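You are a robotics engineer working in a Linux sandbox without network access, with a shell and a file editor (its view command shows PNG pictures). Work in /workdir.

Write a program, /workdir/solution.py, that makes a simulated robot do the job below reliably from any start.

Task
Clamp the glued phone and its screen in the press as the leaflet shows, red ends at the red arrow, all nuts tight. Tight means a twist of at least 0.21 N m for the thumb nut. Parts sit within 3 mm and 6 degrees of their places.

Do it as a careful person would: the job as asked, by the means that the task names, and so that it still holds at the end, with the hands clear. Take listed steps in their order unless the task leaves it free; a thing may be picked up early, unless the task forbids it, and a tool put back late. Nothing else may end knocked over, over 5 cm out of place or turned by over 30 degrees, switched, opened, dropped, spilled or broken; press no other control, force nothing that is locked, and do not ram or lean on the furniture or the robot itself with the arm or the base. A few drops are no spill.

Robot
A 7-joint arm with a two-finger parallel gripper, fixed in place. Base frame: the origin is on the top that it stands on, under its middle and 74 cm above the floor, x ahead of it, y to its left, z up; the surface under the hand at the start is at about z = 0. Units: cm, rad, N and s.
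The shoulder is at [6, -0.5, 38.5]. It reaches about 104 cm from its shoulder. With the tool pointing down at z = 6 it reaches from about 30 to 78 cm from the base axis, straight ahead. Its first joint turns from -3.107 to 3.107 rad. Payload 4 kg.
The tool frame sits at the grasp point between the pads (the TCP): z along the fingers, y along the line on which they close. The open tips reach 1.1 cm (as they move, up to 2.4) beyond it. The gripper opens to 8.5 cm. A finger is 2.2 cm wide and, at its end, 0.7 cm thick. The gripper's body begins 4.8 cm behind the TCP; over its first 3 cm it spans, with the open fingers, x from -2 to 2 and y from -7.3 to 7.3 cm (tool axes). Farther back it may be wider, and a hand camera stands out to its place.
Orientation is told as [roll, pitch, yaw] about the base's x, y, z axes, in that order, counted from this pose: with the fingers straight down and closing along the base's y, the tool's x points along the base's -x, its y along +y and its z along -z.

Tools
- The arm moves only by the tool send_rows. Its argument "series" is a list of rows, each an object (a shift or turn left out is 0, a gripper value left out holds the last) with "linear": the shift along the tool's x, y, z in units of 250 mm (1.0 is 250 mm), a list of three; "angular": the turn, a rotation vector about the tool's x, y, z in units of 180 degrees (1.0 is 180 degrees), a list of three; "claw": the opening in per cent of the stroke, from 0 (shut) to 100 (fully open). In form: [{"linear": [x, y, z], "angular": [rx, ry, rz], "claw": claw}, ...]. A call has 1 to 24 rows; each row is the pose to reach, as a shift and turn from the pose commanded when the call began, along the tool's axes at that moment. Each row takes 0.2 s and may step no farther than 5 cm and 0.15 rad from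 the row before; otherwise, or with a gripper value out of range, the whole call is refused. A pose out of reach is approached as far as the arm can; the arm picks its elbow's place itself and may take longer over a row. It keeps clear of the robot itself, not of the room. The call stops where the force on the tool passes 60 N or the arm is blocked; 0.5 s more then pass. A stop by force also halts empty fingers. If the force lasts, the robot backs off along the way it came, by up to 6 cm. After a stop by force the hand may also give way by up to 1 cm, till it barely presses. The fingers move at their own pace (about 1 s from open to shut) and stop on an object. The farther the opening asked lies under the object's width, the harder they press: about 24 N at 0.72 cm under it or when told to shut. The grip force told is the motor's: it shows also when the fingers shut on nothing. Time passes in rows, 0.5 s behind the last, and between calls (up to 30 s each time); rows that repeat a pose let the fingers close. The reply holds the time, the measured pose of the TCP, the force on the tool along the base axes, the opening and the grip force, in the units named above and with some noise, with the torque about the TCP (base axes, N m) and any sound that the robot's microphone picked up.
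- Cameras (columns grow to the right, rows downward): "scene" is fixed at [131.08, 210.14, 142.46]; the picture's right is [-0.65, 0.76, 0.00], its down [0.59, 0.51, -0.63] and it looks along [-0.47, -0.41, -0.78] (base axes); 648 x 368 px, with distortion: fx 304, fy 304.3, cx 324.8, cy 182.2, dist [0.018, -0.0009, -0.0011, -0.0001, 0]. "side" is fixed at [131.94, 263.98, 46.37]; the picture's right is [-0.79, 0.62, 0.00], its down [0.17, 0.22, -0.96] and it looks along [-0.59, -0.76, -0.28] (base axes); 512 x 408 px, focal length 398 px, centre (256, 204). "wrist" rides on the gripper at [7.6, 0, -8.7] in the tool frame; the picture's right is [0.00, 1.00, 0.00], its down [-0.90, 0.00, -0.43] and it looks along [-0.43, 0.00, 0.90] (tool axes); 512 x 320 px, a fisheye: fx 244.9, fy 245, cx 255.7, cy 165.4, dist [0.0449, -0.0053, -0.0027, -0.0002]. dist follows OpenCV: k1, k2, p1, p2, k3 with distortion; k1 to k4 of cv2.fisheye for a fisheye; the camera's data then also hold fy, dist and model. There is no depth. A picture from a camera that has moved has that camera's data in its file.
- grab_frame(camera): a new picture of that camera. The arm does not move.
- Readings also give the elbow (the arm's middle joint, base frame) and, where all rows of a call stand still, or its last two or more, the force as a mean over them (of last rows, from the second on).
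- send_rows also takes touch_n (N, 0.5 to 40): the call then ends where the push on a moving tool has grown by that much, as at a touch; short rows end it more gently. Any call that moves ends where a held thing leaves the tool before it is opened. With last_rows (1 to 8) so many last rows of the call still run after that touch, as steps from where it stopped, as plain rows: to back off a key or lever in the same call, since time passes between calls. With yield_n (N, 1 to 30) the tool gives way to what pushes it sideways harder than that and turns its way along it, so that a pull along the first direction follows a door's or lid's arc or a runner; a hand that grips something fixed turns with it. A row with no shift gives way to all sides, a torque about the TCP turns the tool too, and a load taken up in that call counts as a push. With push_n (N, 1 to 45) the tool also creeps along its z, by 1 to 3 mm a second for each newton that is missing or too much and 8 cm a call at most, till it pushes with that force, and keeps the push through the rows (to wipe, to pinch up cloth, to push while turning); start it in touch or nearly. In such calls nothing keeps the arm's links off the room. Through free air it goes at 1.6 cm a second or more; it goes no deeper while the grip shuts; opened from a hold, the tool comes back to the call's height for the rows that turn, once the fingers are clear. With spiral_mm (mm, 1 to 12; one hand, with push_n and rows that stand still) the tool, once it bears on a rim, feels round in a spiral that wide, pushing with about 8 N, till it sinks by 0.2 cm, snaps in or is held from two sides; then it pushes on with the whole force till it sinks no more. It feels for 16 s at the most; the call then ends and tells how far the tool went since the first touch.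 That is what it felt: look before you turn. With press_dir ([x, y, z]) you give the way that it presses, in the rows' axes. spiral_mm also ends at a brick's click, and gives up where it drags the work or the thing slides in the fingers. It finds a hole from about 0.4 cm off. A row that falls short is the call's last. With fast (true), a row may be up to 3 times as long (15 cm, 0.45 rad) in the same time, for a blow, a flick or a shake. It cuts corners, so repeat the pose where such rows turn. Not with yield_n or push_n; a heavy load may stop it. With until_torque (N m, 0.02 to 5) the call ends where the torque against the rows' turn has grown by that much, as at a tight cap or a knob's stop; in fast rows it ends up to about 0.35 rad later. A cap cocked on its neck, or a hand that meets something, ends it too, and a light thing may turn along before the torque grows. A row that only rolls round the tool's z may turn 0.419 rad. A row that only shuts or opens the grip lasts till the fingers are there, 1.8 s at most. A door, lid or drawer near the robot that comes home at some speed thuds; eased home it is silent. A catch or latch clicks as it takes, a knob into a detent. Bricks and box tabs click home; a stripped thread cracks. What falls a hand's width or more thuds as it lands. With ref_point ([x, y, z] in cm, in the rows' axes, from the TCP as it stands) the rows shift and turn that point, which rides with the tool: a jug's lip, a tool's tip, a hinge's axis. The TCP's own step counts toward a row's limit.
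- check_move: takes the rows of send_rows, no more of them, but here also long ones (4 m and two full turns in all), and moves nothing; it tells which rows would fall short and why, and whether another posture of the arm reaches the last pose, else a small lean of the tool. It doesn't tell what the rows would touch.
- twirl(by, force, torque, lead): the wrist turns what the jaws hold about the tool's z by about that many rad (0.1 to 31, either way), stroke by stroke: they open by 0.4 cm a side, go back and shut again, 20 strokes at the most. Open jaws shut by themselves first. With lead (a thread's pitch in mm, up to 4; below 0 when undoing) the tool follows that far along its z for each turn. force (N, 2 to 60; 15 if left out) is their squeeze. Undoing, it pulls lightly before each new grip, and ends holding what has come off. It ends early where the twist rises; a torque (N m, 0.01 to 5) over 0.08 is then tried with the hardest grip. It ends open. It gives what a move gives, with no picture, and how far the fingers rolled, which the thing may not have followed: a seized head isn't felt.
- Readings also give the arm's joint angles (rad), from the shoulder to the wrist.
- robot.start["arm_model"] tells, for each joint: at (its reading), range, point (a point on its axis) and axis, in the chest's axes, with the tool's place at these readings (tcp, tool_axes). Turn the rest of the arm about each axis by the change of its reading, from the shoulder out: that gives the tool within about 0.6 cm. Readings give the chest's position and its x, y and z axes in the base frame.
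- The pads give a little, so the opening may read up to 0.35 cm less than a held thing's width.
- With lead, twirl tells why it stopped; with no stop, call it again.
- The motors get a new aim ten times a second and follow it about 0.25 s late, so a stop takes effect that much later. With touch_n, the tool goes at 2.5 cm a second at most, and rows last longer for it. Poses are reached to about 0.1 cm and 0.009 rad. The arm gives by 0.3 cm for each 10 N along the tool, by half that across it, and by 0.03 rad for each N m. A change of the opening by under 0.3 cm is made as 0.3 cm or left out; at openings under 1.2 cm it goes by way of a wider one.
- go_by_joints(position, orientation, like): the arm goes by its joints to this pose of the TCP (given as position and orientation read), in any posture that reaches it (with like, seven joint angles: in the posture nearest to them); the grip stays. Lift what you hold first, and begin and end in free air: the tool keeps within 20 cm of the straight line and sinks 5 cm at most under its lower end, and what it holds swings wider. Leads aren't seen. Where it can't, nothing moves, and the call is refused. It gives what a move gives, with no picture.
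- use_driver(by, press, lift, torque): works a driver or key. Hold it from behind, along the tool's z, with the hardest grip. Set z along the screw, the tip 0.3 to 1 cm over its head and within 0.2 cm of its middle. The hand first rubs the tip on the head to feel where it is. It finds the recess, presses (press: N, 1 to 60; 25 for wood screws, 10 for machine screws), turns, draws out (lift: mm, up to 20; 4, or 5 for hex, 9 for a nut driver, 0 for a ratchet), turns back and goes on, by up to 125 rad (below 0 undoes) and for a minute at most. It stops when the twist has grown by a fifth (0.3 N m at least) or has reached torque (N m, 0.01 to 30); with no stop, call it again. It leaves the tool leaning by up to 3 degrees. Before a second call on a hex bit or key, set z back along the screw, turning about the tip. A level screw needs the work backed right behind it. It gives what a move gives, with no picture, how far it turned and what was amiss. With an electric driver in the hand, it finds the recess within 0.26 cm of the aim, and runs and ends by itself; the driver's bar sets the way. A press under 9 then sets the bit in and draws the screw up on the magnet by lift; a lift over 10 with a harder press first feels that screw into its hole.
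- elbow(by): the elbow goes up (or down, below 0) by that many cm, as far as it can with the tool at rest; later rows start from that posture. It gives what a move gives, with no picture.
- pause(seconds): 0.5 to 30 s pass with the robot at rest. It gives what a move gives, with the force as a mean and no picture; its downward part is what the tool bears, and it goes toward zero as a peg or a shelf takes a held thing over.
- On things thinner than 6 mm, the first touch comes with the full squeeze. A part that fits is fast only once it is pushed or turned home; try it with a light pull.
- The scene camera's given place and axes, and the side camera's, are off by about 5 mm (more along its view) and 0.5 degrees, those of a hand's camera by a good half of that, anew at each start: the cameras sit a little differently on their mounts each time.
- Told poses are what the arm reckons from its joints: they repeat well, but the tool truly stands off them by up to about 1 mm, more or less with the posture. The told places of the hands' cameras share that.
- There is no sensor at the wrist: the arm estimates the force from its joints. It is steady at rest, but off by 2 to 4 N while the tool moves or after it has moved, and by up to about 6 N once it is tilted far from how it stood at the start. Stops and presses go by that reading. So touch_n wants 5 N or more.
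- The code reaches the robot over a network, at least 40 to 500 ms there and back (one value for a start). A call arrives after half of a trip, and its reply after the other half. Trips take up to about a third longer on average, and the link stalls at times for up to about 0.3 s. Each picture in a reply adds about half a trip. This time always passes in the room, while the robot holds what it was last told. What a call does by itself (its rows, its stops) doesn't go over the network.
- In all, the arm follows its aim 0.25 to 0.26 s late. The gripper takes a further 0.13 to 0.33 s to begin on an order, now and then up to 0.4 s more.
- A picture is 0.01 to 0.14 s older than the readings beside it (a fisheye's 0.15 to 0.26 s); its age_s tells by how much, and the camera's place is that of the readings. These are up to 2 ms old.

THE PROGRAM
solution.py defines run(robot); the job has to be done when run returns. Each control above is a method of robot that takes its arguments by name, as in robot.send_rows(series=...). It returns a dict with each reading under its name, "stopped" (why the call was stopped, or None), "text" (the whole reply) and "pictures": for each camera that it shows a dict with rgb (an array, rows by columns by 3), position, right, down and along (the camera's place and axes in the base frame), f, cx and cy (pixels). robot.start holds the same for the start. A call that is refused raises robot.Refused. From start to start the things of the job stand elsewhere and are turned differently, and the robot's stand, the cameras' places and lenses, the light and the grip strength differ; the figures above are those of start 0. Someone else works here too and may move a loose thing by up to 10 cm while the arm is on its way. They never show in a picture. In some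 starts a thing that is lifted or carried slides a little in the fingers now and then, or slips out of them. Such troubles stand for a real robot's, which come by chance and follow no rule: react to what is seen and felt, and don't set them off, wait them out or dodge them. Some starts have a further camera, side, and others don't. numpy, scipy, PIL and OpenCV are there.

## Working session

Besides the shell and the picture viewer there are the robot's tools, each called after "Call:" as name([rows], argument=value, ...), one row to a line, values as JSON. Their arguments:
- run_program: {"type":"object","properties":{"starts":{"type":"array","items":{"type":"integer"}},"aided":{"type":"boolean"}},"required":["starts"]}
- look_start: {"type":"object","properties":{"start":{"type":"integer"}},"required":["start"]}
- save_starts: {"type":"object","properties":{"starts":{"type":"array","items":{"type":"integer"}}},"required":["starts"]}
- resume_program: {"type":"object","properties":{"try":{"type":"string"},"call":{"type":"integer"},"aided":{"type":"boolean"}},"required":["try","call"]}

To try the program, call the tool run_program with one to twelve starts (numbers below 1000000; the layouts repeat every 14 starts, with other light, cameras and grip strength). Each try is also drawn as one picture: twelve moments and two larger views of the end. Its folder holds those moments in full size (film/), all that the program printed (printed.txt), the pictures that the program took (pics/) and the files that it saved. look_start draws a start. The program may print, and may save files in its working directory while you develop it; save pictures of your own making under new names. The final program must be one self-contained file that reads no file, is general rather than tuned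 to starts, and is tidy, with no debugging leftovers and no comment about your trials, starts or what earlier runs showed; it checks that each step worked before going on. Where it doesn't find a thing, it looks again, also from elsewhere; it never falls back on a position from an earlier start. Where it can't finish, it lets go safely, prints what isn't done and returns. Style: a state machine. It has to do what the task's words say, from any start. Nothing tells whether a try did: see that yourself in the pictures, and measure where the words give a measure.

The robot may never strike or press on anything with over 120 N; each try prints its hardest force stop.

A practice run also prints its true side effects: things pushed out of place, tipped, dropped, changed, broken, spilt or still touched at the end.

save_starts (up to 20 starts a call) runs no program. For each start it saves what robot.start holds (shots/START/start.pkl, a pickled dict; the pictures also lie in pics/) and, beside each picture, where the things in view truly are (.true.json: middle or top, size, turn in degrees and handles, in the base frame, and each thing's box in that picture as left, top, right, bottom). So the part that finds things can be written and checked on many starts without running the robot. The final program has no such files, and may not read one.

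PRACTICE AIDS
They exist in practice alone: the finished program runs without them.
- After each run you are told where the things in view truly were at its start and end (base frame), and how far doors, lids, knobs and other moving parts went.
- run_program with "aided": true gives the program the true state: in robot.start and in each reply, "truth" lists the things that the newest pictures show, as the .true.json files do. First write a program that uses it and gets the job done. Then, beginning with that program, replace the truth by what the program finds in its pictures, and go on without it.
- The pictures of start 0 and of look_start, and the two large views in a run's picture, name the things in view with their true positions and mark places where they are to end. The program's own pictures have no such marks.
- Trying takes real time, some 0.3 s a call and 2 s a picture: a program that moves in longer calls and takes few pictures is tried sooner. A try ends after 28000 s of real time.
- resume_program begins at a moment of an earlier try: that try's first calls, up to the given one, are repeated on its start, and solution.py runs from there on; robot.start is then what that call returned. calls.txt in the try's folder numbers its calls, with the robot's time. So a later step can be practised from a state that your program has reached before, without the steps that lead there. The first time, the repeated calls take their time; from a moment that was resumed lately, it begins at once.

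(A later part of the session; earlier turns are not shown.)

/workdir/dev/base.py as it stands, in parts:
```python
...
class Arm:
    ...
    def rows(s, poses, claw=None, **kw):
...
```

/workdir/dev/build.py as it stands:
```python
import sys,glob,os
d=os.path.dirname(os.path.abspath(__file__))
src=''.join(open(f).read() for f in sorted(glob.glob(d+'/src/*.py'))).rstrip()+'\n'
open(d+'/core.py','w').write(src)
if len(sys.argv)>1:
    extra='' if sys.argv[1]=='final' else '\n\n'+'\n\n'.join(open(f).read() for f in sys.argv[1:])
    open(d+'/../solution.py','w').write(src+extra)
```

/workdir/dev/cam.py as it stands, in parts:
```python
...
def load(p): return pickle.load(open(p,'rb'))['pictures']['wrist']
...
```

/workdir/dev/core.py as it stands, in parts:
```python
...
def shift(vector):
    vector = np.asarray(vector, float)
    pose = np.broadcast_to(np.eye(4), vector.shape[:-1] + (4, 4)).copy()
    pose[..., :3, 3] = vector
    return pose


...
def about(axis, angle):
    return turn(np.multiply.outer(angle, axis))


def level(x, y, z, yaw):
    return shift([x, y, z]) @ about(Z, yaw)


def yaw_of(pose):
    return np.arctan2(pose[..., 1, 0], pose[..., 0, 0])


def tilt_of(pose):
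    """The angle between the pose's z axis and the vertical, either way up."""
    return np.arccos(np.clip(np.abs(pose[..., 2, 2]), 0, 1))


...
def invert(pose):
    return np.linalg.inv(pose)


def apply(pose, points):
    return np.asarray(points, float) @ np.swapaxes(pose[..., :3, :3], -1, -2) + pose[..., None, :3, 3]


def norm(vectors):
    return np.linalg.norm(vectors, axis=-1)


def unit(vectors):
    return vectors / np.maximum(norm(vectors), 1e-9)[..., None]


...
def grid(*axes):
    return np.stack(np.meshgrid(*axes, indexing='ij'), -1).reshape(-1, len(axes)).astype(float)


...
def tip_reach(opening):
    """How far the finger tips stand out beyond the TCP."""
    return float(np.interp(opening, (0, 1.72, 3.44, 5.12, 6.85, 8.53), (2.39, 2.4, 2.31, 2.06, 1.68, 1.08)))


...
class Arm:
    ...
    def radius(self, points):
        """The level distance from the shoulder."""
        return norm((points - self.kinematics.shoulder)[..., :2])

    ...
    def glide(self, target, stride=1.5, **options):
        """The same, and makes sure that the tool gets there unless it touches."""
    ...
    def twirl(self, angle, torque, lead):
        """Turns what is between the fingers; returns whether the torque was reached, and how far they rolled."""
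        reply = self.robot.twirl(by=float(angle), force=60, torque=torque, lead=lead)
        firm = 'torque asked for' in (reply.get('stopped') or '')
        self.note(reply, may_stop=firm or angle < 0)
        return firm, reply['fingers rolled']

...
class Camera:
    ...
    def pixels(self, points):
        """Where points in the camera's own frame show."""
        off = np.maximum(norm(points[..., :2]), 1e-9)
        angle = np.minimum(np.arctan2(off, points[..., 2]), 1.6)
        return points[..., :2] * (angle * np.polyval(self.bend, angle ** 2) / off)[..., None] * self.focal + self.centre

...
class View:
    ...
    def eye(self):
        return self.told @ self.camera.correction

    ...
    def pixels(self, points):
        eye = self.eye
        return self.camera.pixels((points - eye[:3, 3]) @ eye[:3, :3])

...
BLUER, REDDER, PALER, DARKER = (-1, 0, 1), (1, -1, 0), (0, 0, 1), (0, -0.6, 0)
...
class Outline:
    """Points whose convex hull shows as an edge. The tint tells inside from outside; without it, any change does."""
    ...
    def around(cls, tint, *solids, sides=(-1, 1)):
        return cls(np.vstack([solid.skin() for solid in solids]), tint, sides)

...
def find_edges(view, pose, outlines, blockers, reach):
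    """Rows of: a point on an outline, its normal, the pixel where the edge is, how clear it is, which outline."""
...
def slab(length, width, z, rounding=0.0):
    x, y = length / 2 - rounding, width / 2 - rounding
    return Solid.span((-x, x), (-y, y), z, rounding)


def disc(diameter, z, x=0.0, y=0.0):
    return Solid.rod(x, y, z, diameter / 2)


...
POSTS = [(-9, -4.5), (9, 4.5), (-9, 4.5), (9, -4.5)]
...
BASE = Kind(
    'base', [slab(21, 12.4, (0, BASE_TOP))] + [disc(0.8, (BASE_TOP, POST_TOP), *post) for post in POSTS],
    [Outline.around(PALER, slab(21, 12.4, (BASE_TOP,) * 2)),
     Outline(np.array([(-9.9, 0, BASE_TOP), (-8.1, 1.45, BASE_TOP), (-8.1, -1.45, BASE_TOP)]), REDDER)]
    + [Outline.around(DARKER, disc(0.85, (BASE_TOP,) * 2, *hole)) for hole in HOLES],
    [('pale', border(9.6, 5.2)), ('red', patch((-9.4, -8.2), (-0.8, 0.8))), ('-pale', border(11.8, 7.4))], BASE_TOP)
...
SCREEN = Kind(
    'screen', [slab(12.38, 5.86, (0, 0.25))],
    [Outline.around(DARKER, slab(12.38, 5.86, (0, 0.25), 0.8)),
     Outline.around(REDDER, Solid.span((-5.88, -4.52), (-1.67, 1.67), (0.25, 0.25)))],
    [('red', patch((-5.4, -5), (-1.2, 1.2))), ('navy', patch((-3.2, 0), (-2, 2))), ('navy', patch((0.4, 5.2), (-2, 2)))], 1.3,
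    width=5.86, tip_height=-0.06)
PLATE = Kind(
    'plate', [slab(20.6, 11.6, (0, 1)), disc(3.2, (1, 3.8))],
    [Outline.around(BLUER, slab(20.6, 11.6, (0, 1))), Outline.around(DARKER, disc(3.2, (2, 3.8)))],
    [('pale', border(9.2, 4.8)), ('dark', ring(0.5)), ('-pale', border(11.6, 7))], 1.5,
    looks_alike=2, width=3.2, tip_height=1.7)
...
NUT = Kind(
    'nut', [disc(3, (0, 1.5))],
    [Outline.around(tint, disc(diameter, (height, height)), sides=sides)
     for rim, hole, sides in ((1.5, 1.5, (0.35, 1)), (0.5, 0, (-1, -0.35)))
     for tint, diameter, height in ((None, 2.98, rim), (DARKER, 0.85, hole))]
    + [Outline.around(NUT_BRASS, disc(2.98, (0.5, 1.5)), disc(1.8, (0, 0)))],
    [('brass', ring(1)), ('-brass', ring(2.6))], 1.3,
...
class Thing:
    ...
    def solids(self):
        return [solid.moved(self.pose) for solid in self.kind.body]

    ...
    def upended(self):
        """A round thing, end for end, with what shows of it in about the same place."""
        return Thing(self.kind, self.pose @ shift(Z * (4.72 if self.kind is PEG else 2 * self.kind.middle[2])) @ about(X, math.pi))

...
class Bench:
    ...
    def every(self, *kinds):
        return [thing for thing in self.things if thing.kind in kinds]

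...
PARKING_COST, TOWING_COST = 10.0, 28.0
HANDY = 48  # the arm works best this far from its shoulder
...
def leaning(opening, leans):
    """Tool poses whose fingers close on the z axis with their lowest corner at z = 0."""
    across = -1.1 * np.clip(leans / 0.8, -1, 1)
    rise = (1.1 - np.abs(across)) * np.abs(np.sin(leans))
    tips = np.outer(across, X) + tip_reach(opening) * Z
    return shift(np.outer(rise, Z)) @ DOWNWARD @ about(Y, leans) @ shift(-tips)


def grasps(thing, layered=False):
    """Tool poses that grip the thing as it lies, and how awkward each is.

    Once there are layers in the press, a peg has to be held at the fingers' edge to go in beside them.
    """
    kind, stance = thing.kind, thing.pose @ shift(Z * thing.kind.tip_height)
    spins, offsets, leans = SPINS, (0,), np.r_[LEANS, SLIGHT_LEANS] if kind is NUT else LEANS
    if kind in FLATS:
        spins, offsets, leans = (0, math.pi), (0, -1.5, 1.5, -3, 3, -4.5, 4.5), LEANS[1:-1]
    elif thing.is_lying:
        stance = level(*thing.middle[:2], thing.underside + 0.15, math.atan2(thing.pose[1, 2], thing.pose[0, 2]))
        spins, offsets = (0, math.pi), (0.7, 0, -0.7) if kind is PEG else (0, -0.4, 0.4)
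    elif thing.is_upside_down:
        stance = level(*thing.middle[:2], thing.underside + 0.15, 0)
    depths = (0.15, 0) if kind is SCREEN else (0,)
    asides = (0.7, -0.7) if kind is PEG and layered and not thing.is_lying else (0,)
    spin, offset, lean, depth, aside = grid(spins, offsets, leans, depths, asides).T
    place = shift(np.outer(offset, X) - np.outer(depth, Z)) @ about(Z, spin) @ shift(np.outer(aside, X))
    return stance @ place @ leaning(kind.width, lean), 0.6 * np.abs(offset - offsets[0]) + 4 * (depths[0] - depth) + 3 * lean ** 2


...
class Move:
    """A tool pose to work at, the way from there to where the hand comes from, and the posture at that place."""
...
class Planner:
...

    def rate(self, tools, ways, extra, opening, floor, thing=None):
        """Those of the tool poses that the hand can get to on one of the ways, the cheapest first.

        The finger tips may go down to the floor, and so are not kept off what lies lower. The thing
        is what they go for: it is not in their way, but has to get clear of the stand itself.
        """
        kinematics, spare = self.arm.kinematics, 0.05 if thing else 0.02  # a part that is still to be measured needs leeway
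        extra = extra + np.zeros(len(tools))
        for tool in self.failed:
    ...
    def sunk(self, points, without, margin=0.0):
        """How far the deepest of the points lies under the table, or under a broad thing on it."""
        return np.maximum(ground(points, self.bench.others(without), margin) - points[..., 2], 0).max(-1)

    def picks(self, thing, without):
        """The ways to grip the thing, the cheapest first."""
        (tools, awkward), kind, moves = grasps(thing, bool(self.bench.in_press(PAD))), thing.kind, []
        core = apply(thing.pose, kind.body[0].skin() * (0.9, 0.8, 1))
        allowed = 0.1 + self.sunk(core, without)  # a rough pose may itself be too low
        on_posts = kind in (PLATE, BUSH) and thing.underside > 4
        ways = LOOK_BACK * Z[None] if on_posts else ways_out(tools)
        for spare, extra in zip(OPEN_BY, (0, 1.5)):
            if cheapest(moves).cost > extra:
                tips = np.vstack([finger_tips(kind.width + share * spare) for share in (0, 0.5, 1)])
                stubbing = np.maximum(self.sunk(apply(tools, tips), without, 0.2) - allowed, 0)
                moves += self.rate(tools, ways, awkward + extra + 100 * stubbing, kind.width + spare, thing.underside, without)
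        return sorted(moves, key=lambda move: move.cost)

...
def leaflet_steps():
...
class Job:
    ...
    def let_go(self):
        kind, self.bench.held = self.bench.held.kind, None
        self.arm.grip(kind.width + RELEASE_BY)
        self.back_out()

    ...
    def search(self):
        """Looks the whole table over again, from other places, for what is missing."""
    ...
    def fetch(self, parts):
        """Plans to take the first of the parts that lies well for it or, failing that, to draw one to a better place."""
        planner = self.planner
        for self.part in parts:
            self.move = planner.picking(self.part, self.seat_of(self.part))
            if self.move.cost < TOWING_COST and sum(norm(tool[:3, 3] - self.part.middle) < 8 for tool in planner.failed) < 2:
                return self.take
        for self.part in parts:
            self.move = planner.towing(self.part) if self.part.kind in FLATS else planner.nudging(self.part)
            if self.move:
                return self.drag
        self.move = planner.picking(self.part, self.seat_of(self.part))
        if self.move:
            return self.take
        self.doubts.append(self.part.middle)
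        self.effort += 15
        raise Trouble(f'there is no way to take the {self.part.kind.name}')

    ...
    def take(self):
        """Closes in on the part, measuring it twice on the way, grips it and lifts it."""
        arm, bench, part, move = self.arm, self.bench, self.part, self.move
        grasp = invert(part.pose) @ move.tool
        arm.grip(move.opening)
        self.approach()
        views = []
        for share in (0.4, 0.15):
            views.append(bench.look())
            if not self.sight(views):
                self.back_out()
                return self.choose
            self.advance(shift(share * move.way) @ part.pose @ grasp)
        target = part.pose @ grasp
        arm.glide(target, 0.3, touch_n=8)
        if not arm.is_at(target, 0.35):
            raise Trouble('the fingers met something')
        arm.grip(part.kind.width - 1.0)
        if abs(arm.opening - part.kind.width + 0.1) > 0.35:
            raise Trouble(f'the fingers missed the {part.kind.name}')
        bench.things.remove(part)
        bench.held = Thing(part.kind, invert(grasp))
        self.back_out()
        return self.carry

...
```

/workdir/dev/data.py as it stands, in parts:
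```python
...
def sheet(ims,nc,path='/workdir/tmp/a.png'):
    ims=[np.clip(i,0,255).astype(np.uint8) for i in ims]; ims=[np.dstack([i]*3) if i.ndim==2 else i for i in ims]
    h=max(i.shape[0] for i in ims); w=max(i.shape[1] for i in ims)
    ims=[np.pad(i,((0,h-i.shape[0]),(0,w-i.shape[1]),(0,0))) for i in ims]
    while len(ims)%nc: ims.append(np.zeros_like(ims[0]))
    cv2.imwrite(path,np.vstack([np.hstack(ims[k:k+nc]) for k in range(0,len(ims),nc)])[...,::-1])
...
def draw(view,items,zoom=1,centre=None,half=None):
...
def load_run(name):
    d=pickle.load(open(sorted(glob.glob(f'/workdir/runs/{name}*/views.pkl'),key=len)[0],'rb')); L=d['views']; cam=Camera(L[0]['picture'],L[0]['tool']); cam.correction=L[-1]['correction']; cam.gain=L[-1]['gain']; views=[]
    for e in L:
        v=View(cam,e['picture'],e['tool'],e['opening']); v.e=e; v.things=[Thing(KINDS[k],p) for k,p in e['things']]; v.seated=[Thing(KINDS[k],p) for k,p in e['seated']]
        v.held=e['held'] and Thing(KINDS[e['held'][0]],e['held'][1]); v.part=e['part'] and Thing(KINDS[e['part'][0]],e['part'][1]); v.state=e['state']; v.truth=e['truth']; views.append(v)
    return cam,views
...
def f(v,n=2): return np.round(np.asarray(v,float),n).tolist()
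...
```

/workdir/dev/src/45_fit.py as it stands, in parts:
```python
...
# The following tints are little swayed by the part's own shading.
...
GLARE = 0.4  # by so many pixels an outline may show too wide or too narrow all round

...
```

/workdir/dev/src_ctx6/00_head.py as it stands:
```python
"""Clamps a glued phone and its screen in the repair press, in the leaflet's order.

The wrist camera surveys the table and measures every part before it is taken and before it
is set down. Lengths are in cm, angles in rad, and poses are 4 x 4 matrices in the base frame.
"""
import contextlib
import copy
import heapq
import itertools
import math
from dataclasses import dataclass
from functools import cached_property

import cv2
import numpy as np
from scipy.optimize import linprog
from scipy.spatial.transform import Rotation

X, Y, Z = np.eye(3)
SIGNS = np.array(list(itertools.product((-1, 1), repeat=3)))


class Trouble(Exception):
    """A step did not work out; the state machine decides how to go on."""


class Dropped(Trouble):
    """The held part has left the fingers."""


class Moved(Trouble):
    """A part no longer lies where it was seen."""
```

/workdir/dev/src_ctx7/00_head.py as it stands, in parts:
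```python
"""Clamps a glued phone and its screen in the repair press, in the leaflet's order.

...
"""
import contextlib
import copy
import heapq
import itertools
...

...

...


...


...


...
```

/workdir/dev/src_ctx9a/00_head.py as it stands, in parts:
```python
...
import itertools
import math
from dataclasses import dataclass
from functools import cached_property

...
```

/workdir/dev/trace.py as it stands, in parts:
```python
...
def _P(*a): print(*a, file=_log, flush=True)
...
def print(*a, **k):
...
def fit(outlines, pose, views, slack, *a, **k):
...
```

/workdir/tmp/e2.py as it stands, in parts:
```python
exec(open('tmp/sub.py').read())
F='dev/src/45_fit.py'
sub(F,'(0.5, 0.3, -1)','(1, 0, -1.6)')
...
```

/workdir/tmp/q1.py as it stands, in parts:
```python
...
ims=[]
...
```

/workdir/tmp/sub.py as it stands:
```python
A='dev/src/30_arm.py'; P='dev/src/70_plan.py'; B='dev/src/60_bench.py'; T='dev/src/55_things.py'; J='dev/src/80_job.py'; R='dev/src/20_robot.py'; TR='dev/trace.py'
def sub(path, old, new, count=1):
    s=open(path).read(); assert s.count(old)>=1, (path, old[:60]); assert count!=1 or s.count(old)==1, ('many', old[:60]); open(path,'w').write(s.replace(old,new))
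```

```bash
cd /workdir; cat > tmp/e3.py <<'EOF'
exec(open('tmp/sub.py').read())
sub(T,'width=5.86, tip_height=-0.06)','width=5.86, tip_height=-0.21)  # on a bare top, the tips have to bear on it to catch the thin edge')
sub(P,'''    depths = (0.15, 0) if kind is SCREEN else (0,)
''','')
sub(P,'''    spin, offset, lean, depth, aside = grid(spins, offsets, leans, depths, asides).T
    place = shift(np.outer(offset, X) - np.outer(depth, Z)) @ about(Z, spin) @ shift(np.outer(aside, X))
    return stance @ place @ leaning(kind.width, lean), 0.6 * np.abs(offset - offsets[0]) + 4 * (depths[0] - depth) + 3 * lean ** 2
''','''    spin, offset, lean, aside = grid(spins, offsets, leans, asides).T
    place = shift(np.outer(offset, X)) @ about(Z, spin) @ shift(np.outer(aside, X))
    return stance @ place @ leaning(kind.width, lean), 0.6 * np.abs(offset - offsets[0]) + 3 * lean ** 2
''')
sub(P,'''        allowed = 0.1 + self.sunk(core, without)  # a rough pose may itself be too low
''','''        allowed = max(0.1, 0.04 - kind.tip_height) + self.sunk(core, without)  # a rough pose may itself be too low
''')
sub(P,'''                stubbing = np.maximum(self.sunk(apply(tools, tips), without, 0.2) - allowed, 0)
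                moves += self.rate(tools, ways, awkward + extra + 100 * stubbing, kind.width + spare, thing.underside, without)
''','''                depths = self.sunk(apply(tools, tips), without, 0.2)
                stubbing = 3 * depths + 100 * np.maximum(depths - allowed, 0)
                moves += self.rate(tools, ways, awkward + extra + stubbing, kind.width + spare, thing.underside, without)
''')
sub(P,'''    def rate(self, tools''','''    def failures_at(self, thing):
        return sum(norm(tool[:3, 3] - thing.middle) < 8 for tool in self.failed)

    def rate(self, tools''')
sub(J,'''            if self.move.cost < TOWING_COST and sum(norm(tool[:3, 3] - self.part.middle) < 8 for tool in planner.failed) < 2:''',
'''            if self.move.cost < TOWING_COST and planner.failures_at(self.part) < 2:''')
sub(J,'''        target = part.pose @ grasp
        arm.glide(target, 0.3, touch_n=8)
''','''        deeper = 0.2 if part.kind is SCREEN and self.planner.failures_at(part) else 0
        target = shift(-deeper * Z) @ part.pose @ grasp
        arm.glide(target, 0.3, touch_n=8)
''')
sub(J,'''        bench.held = Thing(part.kind, invert(grasp))
''','''        bench.held = Thing(part.kind, invert(target) @ shift((target - arm.pose)[2, 3] * Z) @ part.pose)
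''')
sub(A,'''        firm = 'torque asked for' in (reply.get('stopped') or '')
''','''        stopped = reply.get('stopped') or ''
        slipped = re.search(r'slip, at about ([\\d.]+) N m', stopped)
        firm = float(slipped[1]) > 0.75 * torque if slipped else 'torque asked for' in stopped
''')
sub('dev/src/00_head.py','import math\n','import math\nimport re\n')
EOF
python3 tmp/e3.py; python3 dev/build.py dev/trace.py; cat > tmp/q12.py <<'EOF'
from data import *
import sys
full=NUT.outlines; res={'old':[],'new':[],'half':[]}
half=full[:2]
for run in sys.argv[1:]:
    cam,V=load_run(run)
    for i,v in enumerate(V[:-1]):
        if v.held and v.held.kind is NUT and v.state=='seat' and V[i+1].state=='screw':
            base=[t for t in v.things if t.kind is BASE][0]
            for k,o in (('old',full[:2]),('new',full)):
                pads=v.tool@shift(Z*(tip_reach(v.opening)-0.5))
                p,s=fit(o,v.tool@v.held.pose,[v],(0.4,0.02,0.4,0.01,0.1,0.01),reach=.7,frame=pads)
                posts=apply(base.pose,np.c_[POSTS,[7.5]*4]); post=posts[norm(posts-p[:3,3]).argmin()]
                res[k].append((p[:3,3]-post)@v.tool[:3,:3])
for k,r in res.items():
    if r: r=np.array(r); print(k,len(r),'mean',f(r.mean(0),3),'std',f(r.std(0),3))
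EOF
./py tmp/q12.py $(ls runs | grep -E '^02[34]_' | head -24); tmp/ctx 023_start42 "plate does not go down" 32 1 1 | cut -c1-150;  tmp/ctx 024_start66 "plate does not go down" 32 1 1 | cut -c1-150
```

```text
old 90 mean [-0.062, 0.007, 0.068] std [0.057, 0.031, 0.075]
new 90 mean [-0.106, 0.007, 0.116] std [0.045, 0.03, 0.066]
EXAMINE #463 plate
  things []
  missing {} walls 2 seated 10 
CHOOSE #472 plate
  move cost 0.3 at [44.7,-15.1,4.2] lean 12 q [-0.5,0.7,0.1,1.8,-0.3,0.8,-0.7] 
TAKE #472 plate
  #473  {'claw': 60} [41.83,28.23,15.96] F [-1,0,2] g 0.0 op 5.12 
  fit plate v110x1 s=0.82 d=[0,-0.02,0.05] r=[-1.4,-0.3,0.4] z=0.03 err [0.06,0.11,0.03] yaw 1.2 tilt 1.4/0
  fit plate v110x1 s=0.68 d=[0.02,-0.06,0] r=[0,0,-0.4] z=0.00 err [0.09,0,0] yaw 0.8 tilt 0.0/0
  fit plate v110x1 s=0.77 d=[0.01,-0.01,0.02] r=[0,-0.1,0] z=0.05 err [0.06,0.1,0.05] yaw 1.2 tilt 1.4/0
  fit plate v110x1 s=0.68 d=[0.01,-0.06,0] r=[0,0,-0.4] z=0.00 err [0.09,0,0] yaw 0.8 tilt 0.0/0
  #478  {t10} [44.78,-15.72,8.53] F [0,0,1] g 0.0 op 5.12 
  fit plate v111x1 s=0.64 d=[-0.04,0.01,-0.03] r=[0,0,0] z=-0.02 err [0.05,0.01,-0.02] yaw 0.8 tilt 0.0/0
  fit plate v111x1 s=0.64 d=[0,-0.01,-0.01] r=[0,0,0] z=-0.01 err [0.05,0,-0.01] yaw 0.8 tilt 0.0/0
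  fit plate v111x2 s=0.67 d=[0.01,0,0.01] r=[0,0,0] z=-0.00 err [0.06,0,0] yaw 0.8 tilt 0.1/0
  fit plate v111x2 s=0.67 d=[0,0,0] r=[0,0,0] z=-0.00 err [0.06,0,0] yaw 0.8 tilt 0.0/0
  #481  {t10} [44.77,-15.34,5.81] F [0,1,1] g 0.1 op 5.12 
  #482  {t8} [44.69,-15.19,4.23] F [-2,1,0] g 0.0 op 5.12 
  #483  {'claw': 26} [44.68,-15.2,4.23] F [-1,-2,6] g 23.5 op 3.15 
  #484   [44.82,-16.25,15.14] F [-1,0,-2] g 23.7 op 3.15 
CARRY #484 plate
  fit plate v112x1 s=0.66 d=[-0.03,0.04,-0.02] r=[0.2,0.4,-0.2] z=10.89 err [-0.02,0.08,-0.01] yaw 0.9 tilt 0.1/0
  move cost 0.1 at [42.3,27.2,8.6] lean 12 q [0.6,0.8,0,1.6,0,0.9,0] 
SEAT #489 plate
  fit plate v113x1 s=0.66 d=[-0.07,-0.03,-0.2] r=[1.3,-1.5,2.1] z=9.60 err [-0.17,-0.11,-0.1] yaw 0.8 tilt 2.0/1
  fit base v113x1 s=0.72 d=[0.02,0.03,0] r=[0,0,-0.2] z=0.07 err [-0.02,0.12,0.07] yaw 0.7 tilt 0.0/0
  #492  {t10} [42.56,27.42,13.61] F [-1,0,0] g 23.5 op 3.15 
  fit plate v114x1 s=0.66 d=[-0.03,-0.04,0.02] r=[-0.4,0.2,0.1] z=9.23 err [-0.14,-0.07,-0.17] yaw 0.9 tilt 0.3/2
  fit base v114x1 s=0.71 d=[-0.01,0.01,0] r=[0,0,0] z=0.07 err [-0.03,0.13,0.07] yaw 0.7 tilt 0.0/0
  #495  {t10} [42.53,27.37,13.16] F [0,1,-1] g 23.2 op 3.15 
  #496  {t10} [42.52,27.4,12.27] F [-2,-1,0] g 23.2 op 3.15 stopped in row 11: TOUCH
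  fit plate v115x1 s=0.62 d=[0.06,0.03,0] r=[0.4,-0.9,0.2] z=7.88 err [-0.23,-0.15,-0.12] yaw 0.5 tilt 0.8/1
AFTER_SETBACK #498 plate the plate does not go down to its seat
RECOVER #498 plate
EXAMINE #364 plate
  things []
  missing {} walls 2 seated 10 
CHOOSE #374 plate
  move cost 0.3 at [60.7,39.1,4.1] lean 12 q [0.5,1,0,1.1,-0.2,0.9,-2.1] 
TAKE #374 plate
  #375  {'claw': 60} [31.23,27.13,15.99] F [-1,0,1] g 0.0 op 5.07 
  fit plate v91x1 s=0.90 d=[-0.11,0.06,0.1] r=[-1.5,-0.4,0.1] z=0.02 err [0.06,0.26,0.02] yaw -0.2 tilt 1.5/0
  fit plate v91x1 s=0.69 d=[-0.01,0.06,0.01] r=[0,0,-0.1] z=0.01 err [0.05,0.27,0.01] yaw -0.3 tilt 0.0/0
  fit plate v91x1 s=0.89 d=[0,0,0] r=[0,0,0] z=0.02 err [0.06,0.26,0.02] yaw -0.3 tilt 1.4/0
  fit plate v91x1 s=0.68 d=[-0.01,0.06,0.01] r=[0,0,-0.1] z=0.01 err [0.05,0.27,0.01] yaw -0.3 tilt 0.0/0
  #380  {t10} [60.42,38.73,8.59] F [-1,0,1] g 0.1 op 5.07 
  fit plate v92x1 s=0.81 d=[-0.01,0.06,-0.06] r=[0.1,0,0] z=-0.04 err [0.05,0.32,-0.04] yaw -0.3 tilt 1.3/0
  fit plate v92x1 s=0.70 d=[-0.01,0.03,0.01] r=[0,0,0] z=0.01 err [0.04,0.3,0.01] yaw -0.3 tilt 0.0/0
  fit plate v92x2 s=0.69 d=[0.02,-0.01,0.01] r=[0.1,0.3,0] z=0.02 err [0.07,0.29,0.02] yaw -0.3 tilt 0.3/0
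  fit plate v92x2 s=0.70 d=[-0.01,0,0.01] r=[0,0,0] z=0.01 err [0.05,0.29,0.01] yaw -0.4 tilt 0.0/0
  #383  {t10} [60.53,39.01,5.81] F [-2,-1,0] g 0.1 op 5.07 
  #384  {t8} [60.42,39.21,4.19] F [-2,0,2] g 0.0 op 5.07 
  #385  {'claw': 26} [60.51,39.14,4.31] F [-2,0,2] g 32.9 op 3.15 
  #386   [60.56,37.82,14.99] F [0,1,-3] g 33.1 op 3.15 
CARRY #386 plate
  fit plate v93x1 s=0.69 d=[-0.02,0.06,-0.11] r=[-0.4,0.5,1] z=10.58 err [0.13,0.3,-0.02] yaw 0.7 tilt 1.0/0
  move cost 0.1 at [31.7,26.3,8.6] lean 12 q [0.9,0.7,0,1.9,0.1,0.7,0.3] 
SEAT #391 plate
  fit plate v94x1 s=0.61 d=[0,-0.03,-0.06] r=[0.1,-0.1,0.1] z=9.74 err [0,-0.19,-0.16] yaw 0.8 tilt 0.1/1
  fit base v94x1 s=0.68 d=[0.01,-0.01,-0.02] r=[0,0,0] z=-0.03 err [0.01,0.13,-0.03] yaw -0.2 tilt 0.0/0
  #394  {t10} [31.69,26.29,13.47] F [0,-1,-2] g 32.8 op 3.15 
  fit plate v95x1 s=0.62 d=[-0.01,-0.03,-0.03] r=[-0.2,0,0] z=9.10 err [0,-0.24,-0.2] yaw 0.7 tilt 0.1/1
  fit base v95x1 s=0.69 d=[-0.02,-0.03,-0.01] r=[0,0,-0.1] z=-0.04 err [-0.01,0.1,-0.04] yaw -0.3 tilt 0.0/0
  #397  {t10} [31.61,26.37,13.09] F [0,-1,-3] g 32.4 op 3.15 
  #398  {t10} [31.74,26.33,11.93] F [1,-1,-1] g 33.4 op 3.15 stopped in row 12: TOUCH
  fit plate v96x1 s=0.72 d=[-0.06,-0.16,-0.06] r=[-0.4,0.4,-0.9] z=7.54 err [-0.01,-0.39,-0.26] yaw 0.1 tilt 0.7/2
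AFTER_SETBACK #400 plate the plate does not go down to its seat
RECOVER #400 plate
```

```bash
cd /workdir; cat > tmp/q13.py <<'EOF'
from data import *
cam,V=load_run('024_start66'); ims=[]
for i in (91,92,94,95):
    v=V[i]; pose=v.tool@v.held.pose if v.held else v.part.pose
    ims.append(draw(v,[(PLATE.outlines,pose)],1.5))
sheet(ims,2)
EOF
./py tmp/q13.py
```

```text
(no output)
```

View /workdir/tmp/a.png

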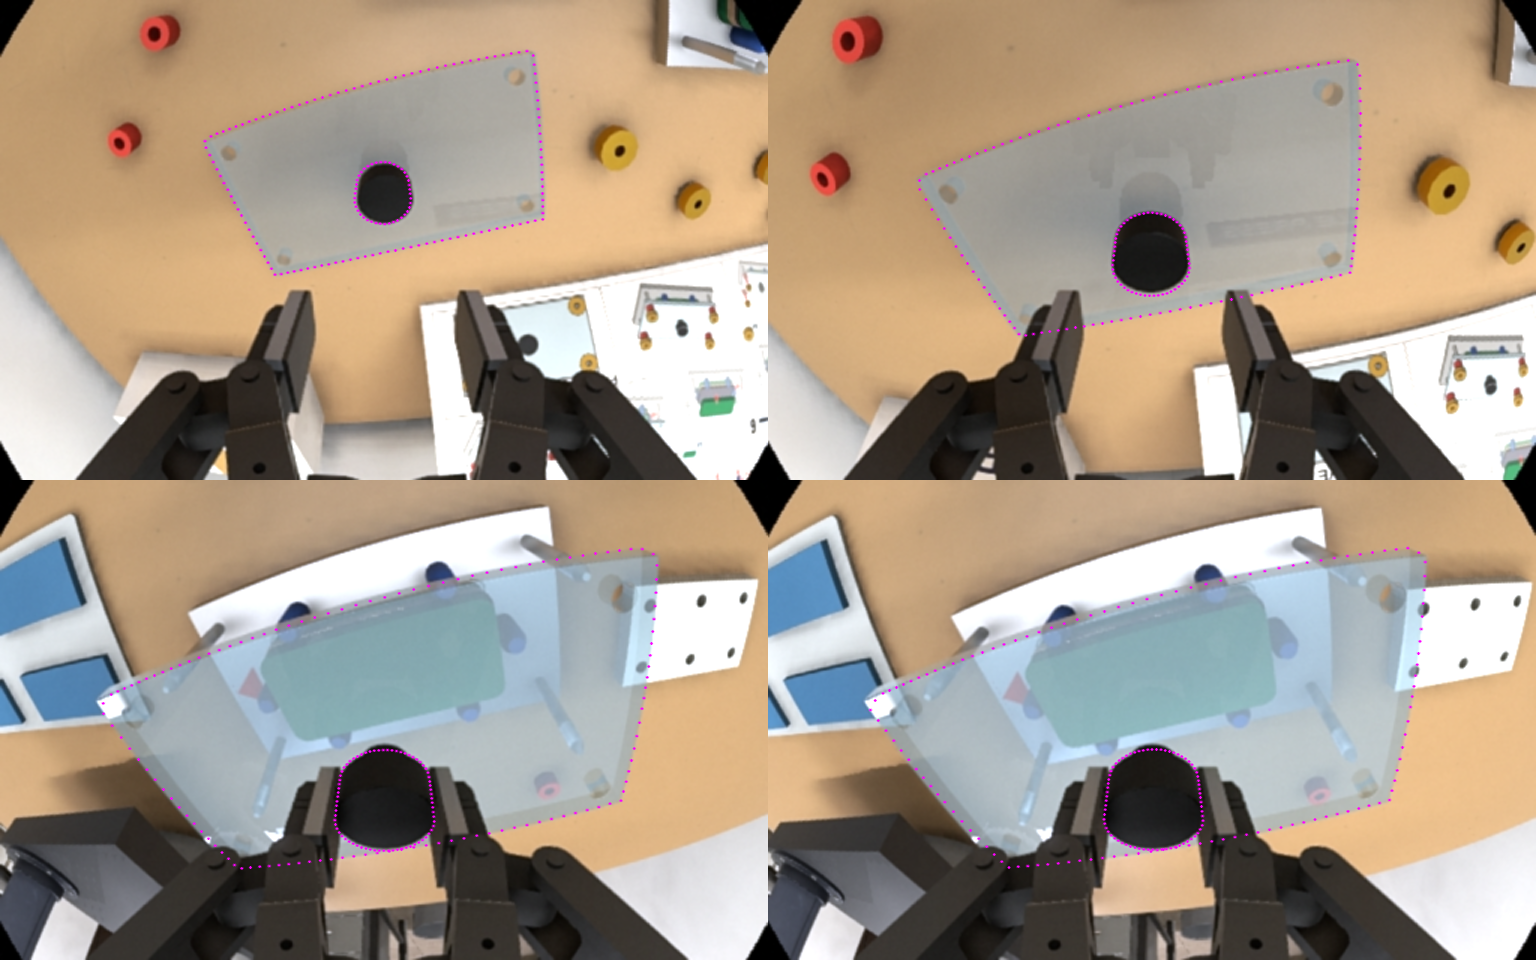

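```bash
cd /workdir; cat > tmp/q14.py <<'EOF'
from data import *
import sys
S=[]
for run in sys.argv[1:]:
    cam,V=load_run(run)
    vs=[v for v in V if v.state=='take' and v.part and v.part.kind is PLATE][:2]
    if len(vs)==2:
        tr=[t for v in vs for t in v.truth or [] if t['name']=='clear press plate']
        if tr: S.append((vs,tr[0]))
print(len(S),S[0][1])
def model(L=20.6,W=11.6,z0=0,z1=1,D=3.2,k0=2,k1=3.8,n=0):
    return [Outline.around(BLUER,slab(L,W,(z0,z1))),Outline.around(DARKER,disc(D,(k0,k1)),*([disc(n,(z1,k0))] if n else []))]
def score(**k):
    o=model(**k); r=[]
    for vs,t in S:
        p0=level(*t['centre'][:2],0,yaw_of(vs[1].part.pose))
        p,s=fit(o,p0,vs,(1,1,0.03,0.001,0.001,0.1),reach=.5); q,s2=fit(o,p,vs,(1,1,.8,.15,.15,0.1),reach=.5)
        d=unit((vs[0].eye[:3,3]-vs[0].tool[:3,3])*(1,1,0))
        r.append((s,s2,(p-p0)[:3,3]@d,np.degrees(tilt_of(q)),q[2,3]))
    r=np.array(r); print(k,f(r.mean(0),3),f(r.std(0)[2],3)); return r
score()
for k in (dict(z1=.8),dict(z1=1.2),dict(k0=1.8),dict(k0=1.6),dict(k0=2.2),dict(k1=3.6),dict(k1=4),dict(D=3.1),dict(D=3.3),dict(n=1.8),dict(W=11.8),dict(W=11.4),dict(L=20.8),dict(L=20.4)): score(**k)
EOF
time ./py tmp/q14.py $(ls runs | grep -E '^02[34]_' | head -24)
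```

```text
23 {'name': 'clear press plate', 'centre': [44.6, -15.0, 1.9], 'size': [20.6, 11.6, 3.8], 'yaw': -143.0, 'tilt': 0, 'foot_top_z': [0.0, 3.8]}
{} [0.818, 0.818, 0.009, 0.143, -0.006] 0.082
{'z1': 0.8} [0.795, 0.828, -0.111, 0.41, 0.171] 0.105
{'z1': 1.2} [0.798, 0.863, -0.007, 1.039, -0.15] 0.094
{'k0': 1.8} [0.787, 0.785, 0.011, 0.137, -0.008] 0.082
{'k0': 1.6} [0.771, 0.773, 0.012, 0.115, -0.007] 0.082
{'k0': 2.2} [0.881, 0.875, 0.005, 0.204, -0.005] 0.078
{'k1': 3.6} [0.847, 0.9, -0.065, 0.804, 0.046] 0.097
{'k1': 4} [0.738, 0.78, -0.015, 0.604, -0.0] 0.089
{'D': 3.1} [0.84, 0.855, 0.004, 0.219, 0.011] 0.077
{'D': 3.3} [0.792, 0.763, -0.006, 0.325, -0.023] 0.095
{'n': 1.8} [0.817, 0.819, 0.009, 0.155, -0.006] 0.081
{'W': 11.8} [0.696, 0.71, 0.047, 0.597, -0.016] 0.08
{'W': 11.4} [0.892, 0.885, -0.032, 0.53, 0.005] 0.093
{'L': 20.8} [0.906, 0.912, -0.059, 0.344, -0.103] 0.096
{'L': 20.4} [0.75, 0.775, -0.003, 0.631, 0.024] 0.097
real	1m32.131s
user	1m17.818s
sys	0m12.149s
```

```bash
cd /workdir; cat > tmp/q15.py <<'EOF'
from data import *
import sys
from scipy.optimize import least_squares
S=[]
for run in sys.argv[1:]:
    cam,V=load_run(run)
    vs=[v for v in V if v.state=='take' and v.part and v.part.kind is PLATE][:2]
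    if len(vs)==2: S.append((vs,vs[1].part.pose))
def model(L=20.6,W=11.6,z0=0,z1=1,D=3.2,k0=2,k1=3.8):
    return [Outline.around(BLUER,slab(L,W,(z0,z1))),Outline.around(DARKER,disc(D,(k0,k1)))]
o=model(); rows=[]
for vs,p in S:
    p,s=fit(o,level(*p[:2,3],0,yaw_of(p)),vs,(1,1,0.001,0.001,0.001,0.1),reach=.5)
    for v in vs:
        e=find_edges(v,p,o,(),0.25); e=e[e[:,7]>.5]
        P=apply(p,e[:,:3]); miss=((e[:,5:7]-v.pixels(P))*e[:,3:5]).sum(1)*norm(P-v.eye[:3,3])/245
        for q,m,k in zip(e[:,:3],miss,e[:,8]):
            if k==0: key=('plate','end' if abs(q[0])>10.25 else 'side', round(q[2]))
            else: key=('knob','', 'low' if q[2]<2.05 else 'top' if q[2]>3.75 else 'flank')
            rows.append((key,m))
for key in sorted({k for k,_ in rows}):
    m=np.array([m for k,m in rows if k==key]); print(key,len(m),f(np.percentile(m,(10,25,50,75,90)),3))
EOF
time ./py tmp/q15.py $(ls runs | grep -E '^02[34]_' | head -24)
```

```text
('knob', '', 'flank') 380 [-0.053, -0.036, -0.019, -0.005, 0.008]
('knob', '', 'low') 849 [-0.151, -0.126, -0.081, -0.032, 0.017]
('knob', '', 'top') 1053 [-0.123, -0.059, -0.034, -0.018, -0.004]
('plate', 'end', 0) 95 [-0.065, -0.027, -0.006, 0.009, 0.03]
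('plate', 'end', 1) 1623 [-0.036, -0.023, -0.005, 0.01, 0.024]
('plate', 'side', 0) 1221 [-0.178, -0.103, -0.048, -0.017, 0.001]
('plate', 'side', 1) 1806 [-0.139, -0.043, -0.017, -0.001, 0.016]
real	1m34.242s
user	0m55.820s
sys	0m13.703s
```

```bash
cd /workdir; cat > tmp/q16.py <<'EOF'
from data import *
import sys
S=[]
for run in sys.argv[1:]:
    cam,V=load_run(run)
    for i,v in enumerate(V):
        if v.state=='seat' and v.held and v.held.kind is PLATE and (v.tool@v.held.pose)[2,3]>8.8:
            tr=[t for t in v.truth or [] if t['name']=='clear press plate']; tb=[t for t in v.truth or [] if t['name']=='press base']
            base=[t for t in V[i+1].things if t.kind is BASE][0]
            if tr and tb: S.append((run,i,v,tr[0],apply(base.pose,[[0,0,4.1]])[0]-tb[0]['centre'],(math.degrees(yaw_of(base.pose))-tb[0]['yaw']+90)%180-90))
pickle.dump(S,open('tmp/plates.pkl','wb'))
EOF
./py tmp/q16.py $(ls runs | grep -E '^02[1234]_'); cat > tmp/q17.py <<'EOF'
from data import *
S=pickle.load(open('tmp/plates.pkl','rb')); print(len(S))
def model(L=20.6,W=11.6,z0=0,z1=1,D=3.2,k0=2,k1=3.8,n=0,t=BLUER):
    return [Outline.around(t,slab(L,W,(z0,z1))),Outline.around(DARKER,disc(D,(k0,k1)),*([disc(n,(z1,k0))] if n else []))]
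def score(slack=(0.4,0.02,0.4,0.01,0.1,0.1),show=False,**k):
    o=model(**k); r=[]
    for run,i,v,t,be,by in S:
        pads=v.tool@shift(Z*(tip_reach(v.opening)-0.5))
        p,s=fit(o,v.tool@v.held.pose,[v],slack,reach=.7,frame=pads)
        e=apply(p,[[0,0,1.9]])[0]-t['centre']-be; d=unit((v.eye[:3,3]-v.tool[:3,3])*(1,1,0))
        r.append((s,e@d,e@np.cross(Z,d),e[2],(math.degrees(yaw_of(p))-t['yaw']-by+90)%180-90))
        if show and norm(e[:2])>.22: print(run,i,f(r[-1]))
    r=np.array(r); print(k,slack,'mean',f(r.mean(0),3),'std',f(r.std(0),3),'max',f(np.sort(norm(r[:,1:3]))[-4:]))
if __name__=='__main__':
    score(show=True)
    score(k0=2.2,D=3.15,n=1.8)
    score(k0=2.2,D=3.15,n=1.8,W=11.55,z0=0.08)
    score(k0=2.2,D=3.15,n=1.8,W=11.5,z0=0.1)
    score(k0=2.2,D=3.15,n=1.8,W=11.55,z0=0.08,t=(-1.5,0,1.5))
    score(k0=2.2,D=3.15,n=1.8,W=11.55,z0=0.08,t=(-2.5,1.5,1))
EOF
./py tmp/q17.py
```

```text
69
023_start42 113 [0.65, -0.26, -0.09, -0.17, 0.08]
023_start42 114 [0.66, -0.19, -0.1, -0.23, 0.2]
023_start43 112 [0.73, -0.25, 0.01, -0.06, -0.05]
024_start57 123 [0.61, -0.26, 0.0, -0.1, 0.4]
024_start66 94 [0.57, -0.33, -0.07, -0.16, 1.01]
024_start66 95 [0.63, -0.33, -0.09, -0.15, 0.98]
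{} (0.4, 0.02, 0.4, 0.01, 0.1, 0.1) mean [0.673, -0.044, -0.022, -0.046, 0.003] std [0.109, 0.095, 0.055, 0.053, 0.472] max [0.26, 0.28, 0.34, 0.34]
{'k0': 2.2, 'D': 3.15, 'n': 1.8} (0.4, 0.02, 0.4, 0.01, 0.1, 0.1) mean [0.779, -0.057, -0.021, -0.045, -0.006] std [0.112, 0.07, 0.055, 0.063, 0.461] max [0.2, 0.21, 0.24, 0.31]
{'k0': 2.2, 'D': 3.15, 'n': 1.8, 'W': 11.55, 'z0': 0.08} (0.4, 0.02, 0.4, 0.01, 0.1, 0.1) mean [0.78, -0.039, -0.023, -0.03, 0.013] std [0.124, 0.07, 0.055, 0.056, 0.497] max [0.19, 0.2, 0.23, 0.27]
{'k0': 2.2, 'D': 3.15, 'n': 1.8, 'W': 11.5, 'z0': 0.1} (0.4, 0.02, 0.4, 0.01, 0.1, 0.1) mean [0.774, -0.033, -0.023, -0.02, 0.04] std [0.135, 0.076, 0.056, 0.056, 0.472] max [0.17, 0.19, 0.21, 0.37]
{'k0': 2.2, 'D': 3.15, 'n': 1.8, 'W': 11.55, 'z0': 0.08, 't': (-1.5, 0, 1.5)} (0.4, 0.02, 0.4, 0.01, 0.1, 0.1) mean [0.808, -0.038, -0.023, -0.03, 0.028] std [0.12, 0.069, 0.055, 0.055, 0.486] max [0.2, 0.2, 0.25, 0.26]
{'k0': 2.2, 'D': 3.15, 'n': 1.8, 'W': 11.55, 'z0': 0.08, 't': (-2.5, 1.5, 1)} (0.4, 0.02, 0.4, 0.01, 0.1, 0.1) mean [0.816, -0.039, -0.023, -0.032, 0.02] std [0.118, 0.068, 0.055, 0.054, 0.481] max [0.19, 0.2, 0.24, 0.26]
```

```bash
cd /workdir; cat > tmp/q18.py <<'EOF'
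from data import *
import sys
S=[];S2=[]
for run in sys.argv[1:]:
    cam,V=load_run(run)
    for i,v in enumerate(V[:-1]):
        if v.held and v.held.kind is NUT and v.state=='seat' and V[i+1].state=='screw': S.append(v)
def model(D=2.98,z0=.5,c=1.8,R=2.98,sil=True):
    return [Outline.around(None,disc(R,(1.5,1.5))),Outline.around(DARKER,disc(.85,(1.5,1.5)))]+[Outline.around(NUT_BRASS,disc(D,(z0,1.5)),disc(c,(0,0)))]*sil
def score(**k):
    o=model(**k); r=[]
    for v in S:
        base=[t for t in v.things if t.kind is BASE][0]
        pads=v.tool@shift(Z*(tip_reach(v.opening)-0.5))
        p,s=fit(o,v.tool@v.held.pose,[v],(0.4,0.02,0.4,0.01,0.1,0.01),reach=.7,frame=pads)
        posts=apply(base.pose,np.c_[POSTS,[7.5]*4]); post=posts[norm(posts-p[:3,3]).argmin()]
        r.append(np.r_[(p[:3,3]-post)@v.tool[:3,:3],s])
    r=np.array(r); print(k,'mean',f(r.mean(0),3),'std',f(r.std(0),3))
score(sil=False); score(); score(D=2.92,R=2.94); score(D=2.92,R=2.94,z0=.6); score(z0=.6); score(z0=.4); score(D=2.9,R=2.9); 
EOF
./py tmp/q18.py $(ls runs | grep -E '^02[34]_' | head -24)
```

```text
{'sil': False} mean [-0.062, 0.007, 0.068, 0.893] std [0.057, 0.031, 0.075, 0.099]
{} mean [-0.106, 0.007, 0.116, 0.84] std [0.045, 0.03, 0.066, 0.069]
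{'D': 2.92, 'R': 2.94} mean [-0.037, 0.007, 0.017, 0.842] std [0.045, 0.03, 0.061, 0.068]
{'D': 2.92, 'R': 2.94, 'z0': 0.6} mean [0.027, 0.007, -0.047, 0.837] std [0.054, 0.03, 0.07, 0.071]
{'z0': 0.6} mean [-0.021, 0.007, 0.032, 0.845] std [0.048, 0.03, 0.066, 0.07]
{'z0': 0.4} mean [-0.164, 0.007, 0.171, 0.818] std [0.056, 0.03, 0.069, 0.065]
{'D': 2.9, 'R': 2.9} mean [-0.006, 0.007, -0.035, 0.84] std [0.046, 0.03, 0.062, 0.071]
```

```bash
cd /workdir; cat > tmp/e4.py <<'EOF'
exec(open('tmp/sub.py').read())
F='dev/src/45_fit.py'
sub(T,'((None, 2.98, rim), (DARKER, 0.85, hole))','((None, 2.93, rim), (DARKER, 0.85, hole))')
sub(T,'disc(2.98, (0.5, 1.5)), disc(1.8, (0, 0)))],','disc(2.93, (0.5, 1.5)), disc(1.8, (0, 0)))],')
sub(T,'''[Outline.around(BLUER, slab(20.6, 11.6, (0, 1))), Outline.around(DARKER, disc(3.2, (2, 3.8)))],''',
'''[Outline.around(PLATE_BLUE, slab(20.6, 11.55, (0.08, 1))), Outline.around(DARKER, disc(3.15, (2.2, 3.8)), disc(1.8, (1, 1)))],''')
sub(F,'''PEG_BLUE, BUSH_RED, PAD_GREEN, NUT_BRASS = (-0.5, -0.55, 0.45), (0.46, -1, 0), (-0.7, 1.1, -0.7), (1, 0, -1.6)
''','''PEG_BLUE, PAD_GREEN, PLATE_BLUE = (-0.5, -0.55, 0.45), (-0.7, 1.1, -0.7), (-2.5, 1.5, 1)
BUSH_RED, NUT_BRASS = (0.46, -1, 0), (1, 0, -1.6)
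''')
EOF
python3 tmp/e4.py; python3 dev/build.py dev/trace.py; ls dev/*.py; cat dev/x_flats.py; cat > tmp/q19.py <<'EOF'
from data import *
import sys
new=PLATE.outlines; old=[Outline.around(BLUER, slab(20.6, 11.6, (0, 1))), Outline.around(DARKER, disc(3.2, (2, 3.8)))]
R={0:[],1:[]}
for run in sys.argv[1:]:
    cam,V=load_run(run)
    for i,v in enumerate(V):
        pose=v.part.pose if v.state=='take' and v.part.kind is PLATE else [t for t in v.things if t.kind is BASE][0].pose@shift(4.35*Z) if v.state=='confirm' and V[i-1].held and V[i-1].held.kind is PLATE else None
        if pose is not None:
            base=[t for t in v.things if t.kind is BASE][0]
            for k,o in enumerate((old,new)):
                p,s=fit(o,pose,[v],(1,1,.8,.15,.15,.1),base.solids[1:],0.9); R[k].append((v.state=='confirm',s,norm((p-pose)[:2,3]),(p-pose)[2,3],np.degrees(tilt_of(p))))
for k,r in R.items():
    r=np.array(r)
    for c in (0,1): q=r[r[:,0]==c]; print(k,c,len(q),'s',f(np.percentile(q[:,1],(0,10,50))),'xy',f(np.percentile(q[:,2],(50,90,100))),'z',f(np.percentile(q[:,3],(0,50,100))),'tilt',f(np.percentile(q[:,4],(50,100))))
EOF
./py tmp/q19.py $(ls runs | grep -E '^02[34]_')
```

```text
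dev/base.py
dev/build.py
dev/cam.py
dev/collect1.py
dev/core.py
dev/data.py
dev/kin.py
dev/layouts.py
dev/mock.py
dev/mont.py
dev/trace.py
dev/x_curve.py
dev/x_flats.py
dev/x_nuts.py
dev/x_torque.py
def _prepare(j):
    cal = j.calibrate
    def calibrate():
        r = cal(); a = j.arm
        if j.arm.radius(apply(j.bench.base.pose, np.c_[POSTS, np.zeros(4)])).min() > 24.8:
            j.steps = j.steps[6:10]; j.holding = 4; j.finish = lambda: None
            a.glide(shift(10 * Z) @ a.pose)
            a.send(a.kinematics.forward(np.linspace(a.joints, np.r_[a.joints[:5], -0.6, a.joints[6]], 25)[1:])[0]); _P('FLIPPED', _f(a.joints))
            a.unflip(j.bench.airspace()); _P('UNFLIPPED', _f(a.joints))
        else: j.steps = j.steps[6:]
        return r
    j.calibrate = calibrate
PATIENCE = 30
0 0 50 s [0.63, 0.71, 0.88] xy [0.05, 0.18, 0.44] z [-0.54, -0.04, 0.15] tilt [0.27, 1.91]
0 1 23 s [0.6, 0.67, 0.78] xy [0.06, 0.09, 0.11] z [-0.23, -0.04, 0.05] tilt [0.17, 1.4]
1 0 50 s [0.73, 0.75, 1.0] xy [0.06, 0.18, 0.45] z [-0.54, -0.02, 0.35] tilt [0.33, 1.55]
1 1 23 s [0.72, 0.74, 0.92] xy [0.06, 0.09, 0.1] z [-0.14, -0.02, 0.09] tilt [0.15, 1.17]
```

```bash
cd /workdir; cat > dev/x_flip.py <<'EOF'
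import dataclasses
def _prepare(j):
    real, todo, phase, true_outlines = j.choose, [1] * 4, [0], NUT.outlines
    j.leaflet = j.leaflet[-4:-3]; j.planner.sliding = lambda home: Move(); j.screw = lambda: j.let_go()
    def choose():
        b = j.bench
        if j.doubts: return j.examine
        if todo:
            todo.pop(); j.effort = 0; j.planner.failed = []; return j.fetch(b.every(SCREEN))
        if phase[0] == 0:
            nuts = sorted(b.every(NUT), key=lambda p: abs(j.arm.radius(p.middle) - HANDY)); NUT.count = 1
            other = dataclasses.replace(NUT, name='nut2')
            for n in nuts[1:]: n.kind = other
            flip = shift(1.5 * Z) @ about(X, math.pi)
            NUT.outlines = [Outline(apply(flip, o.points), o.tint, (-o.sides[1], -o.sides[0])) for o in true_outlines]
            nuts[0].pose = nuts[0].upended().pose; phase[0] = 1; _P('MIRRORED')
            j.leaflet = [min(leaflet_steps()[-4:], key=lambda s: abs(j.arm.radius((b.base.pose @ s.seat)[:3, 3]) - HANDY))]
        elif phase[0] == 1 and b.every(NUT) and b.every(NUT)[0].pose[2, 2] > 0.9:
            NUT.outlines = true_outlines; phase[0] = 2; _P('RESTORED'); j.effort = 0
        return real()
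    j.choose = choose
PATIENCE = 45
EOF
python3 dev/build.py dev/trace.py dev/x_flip.py
```

```text
(no output)
```

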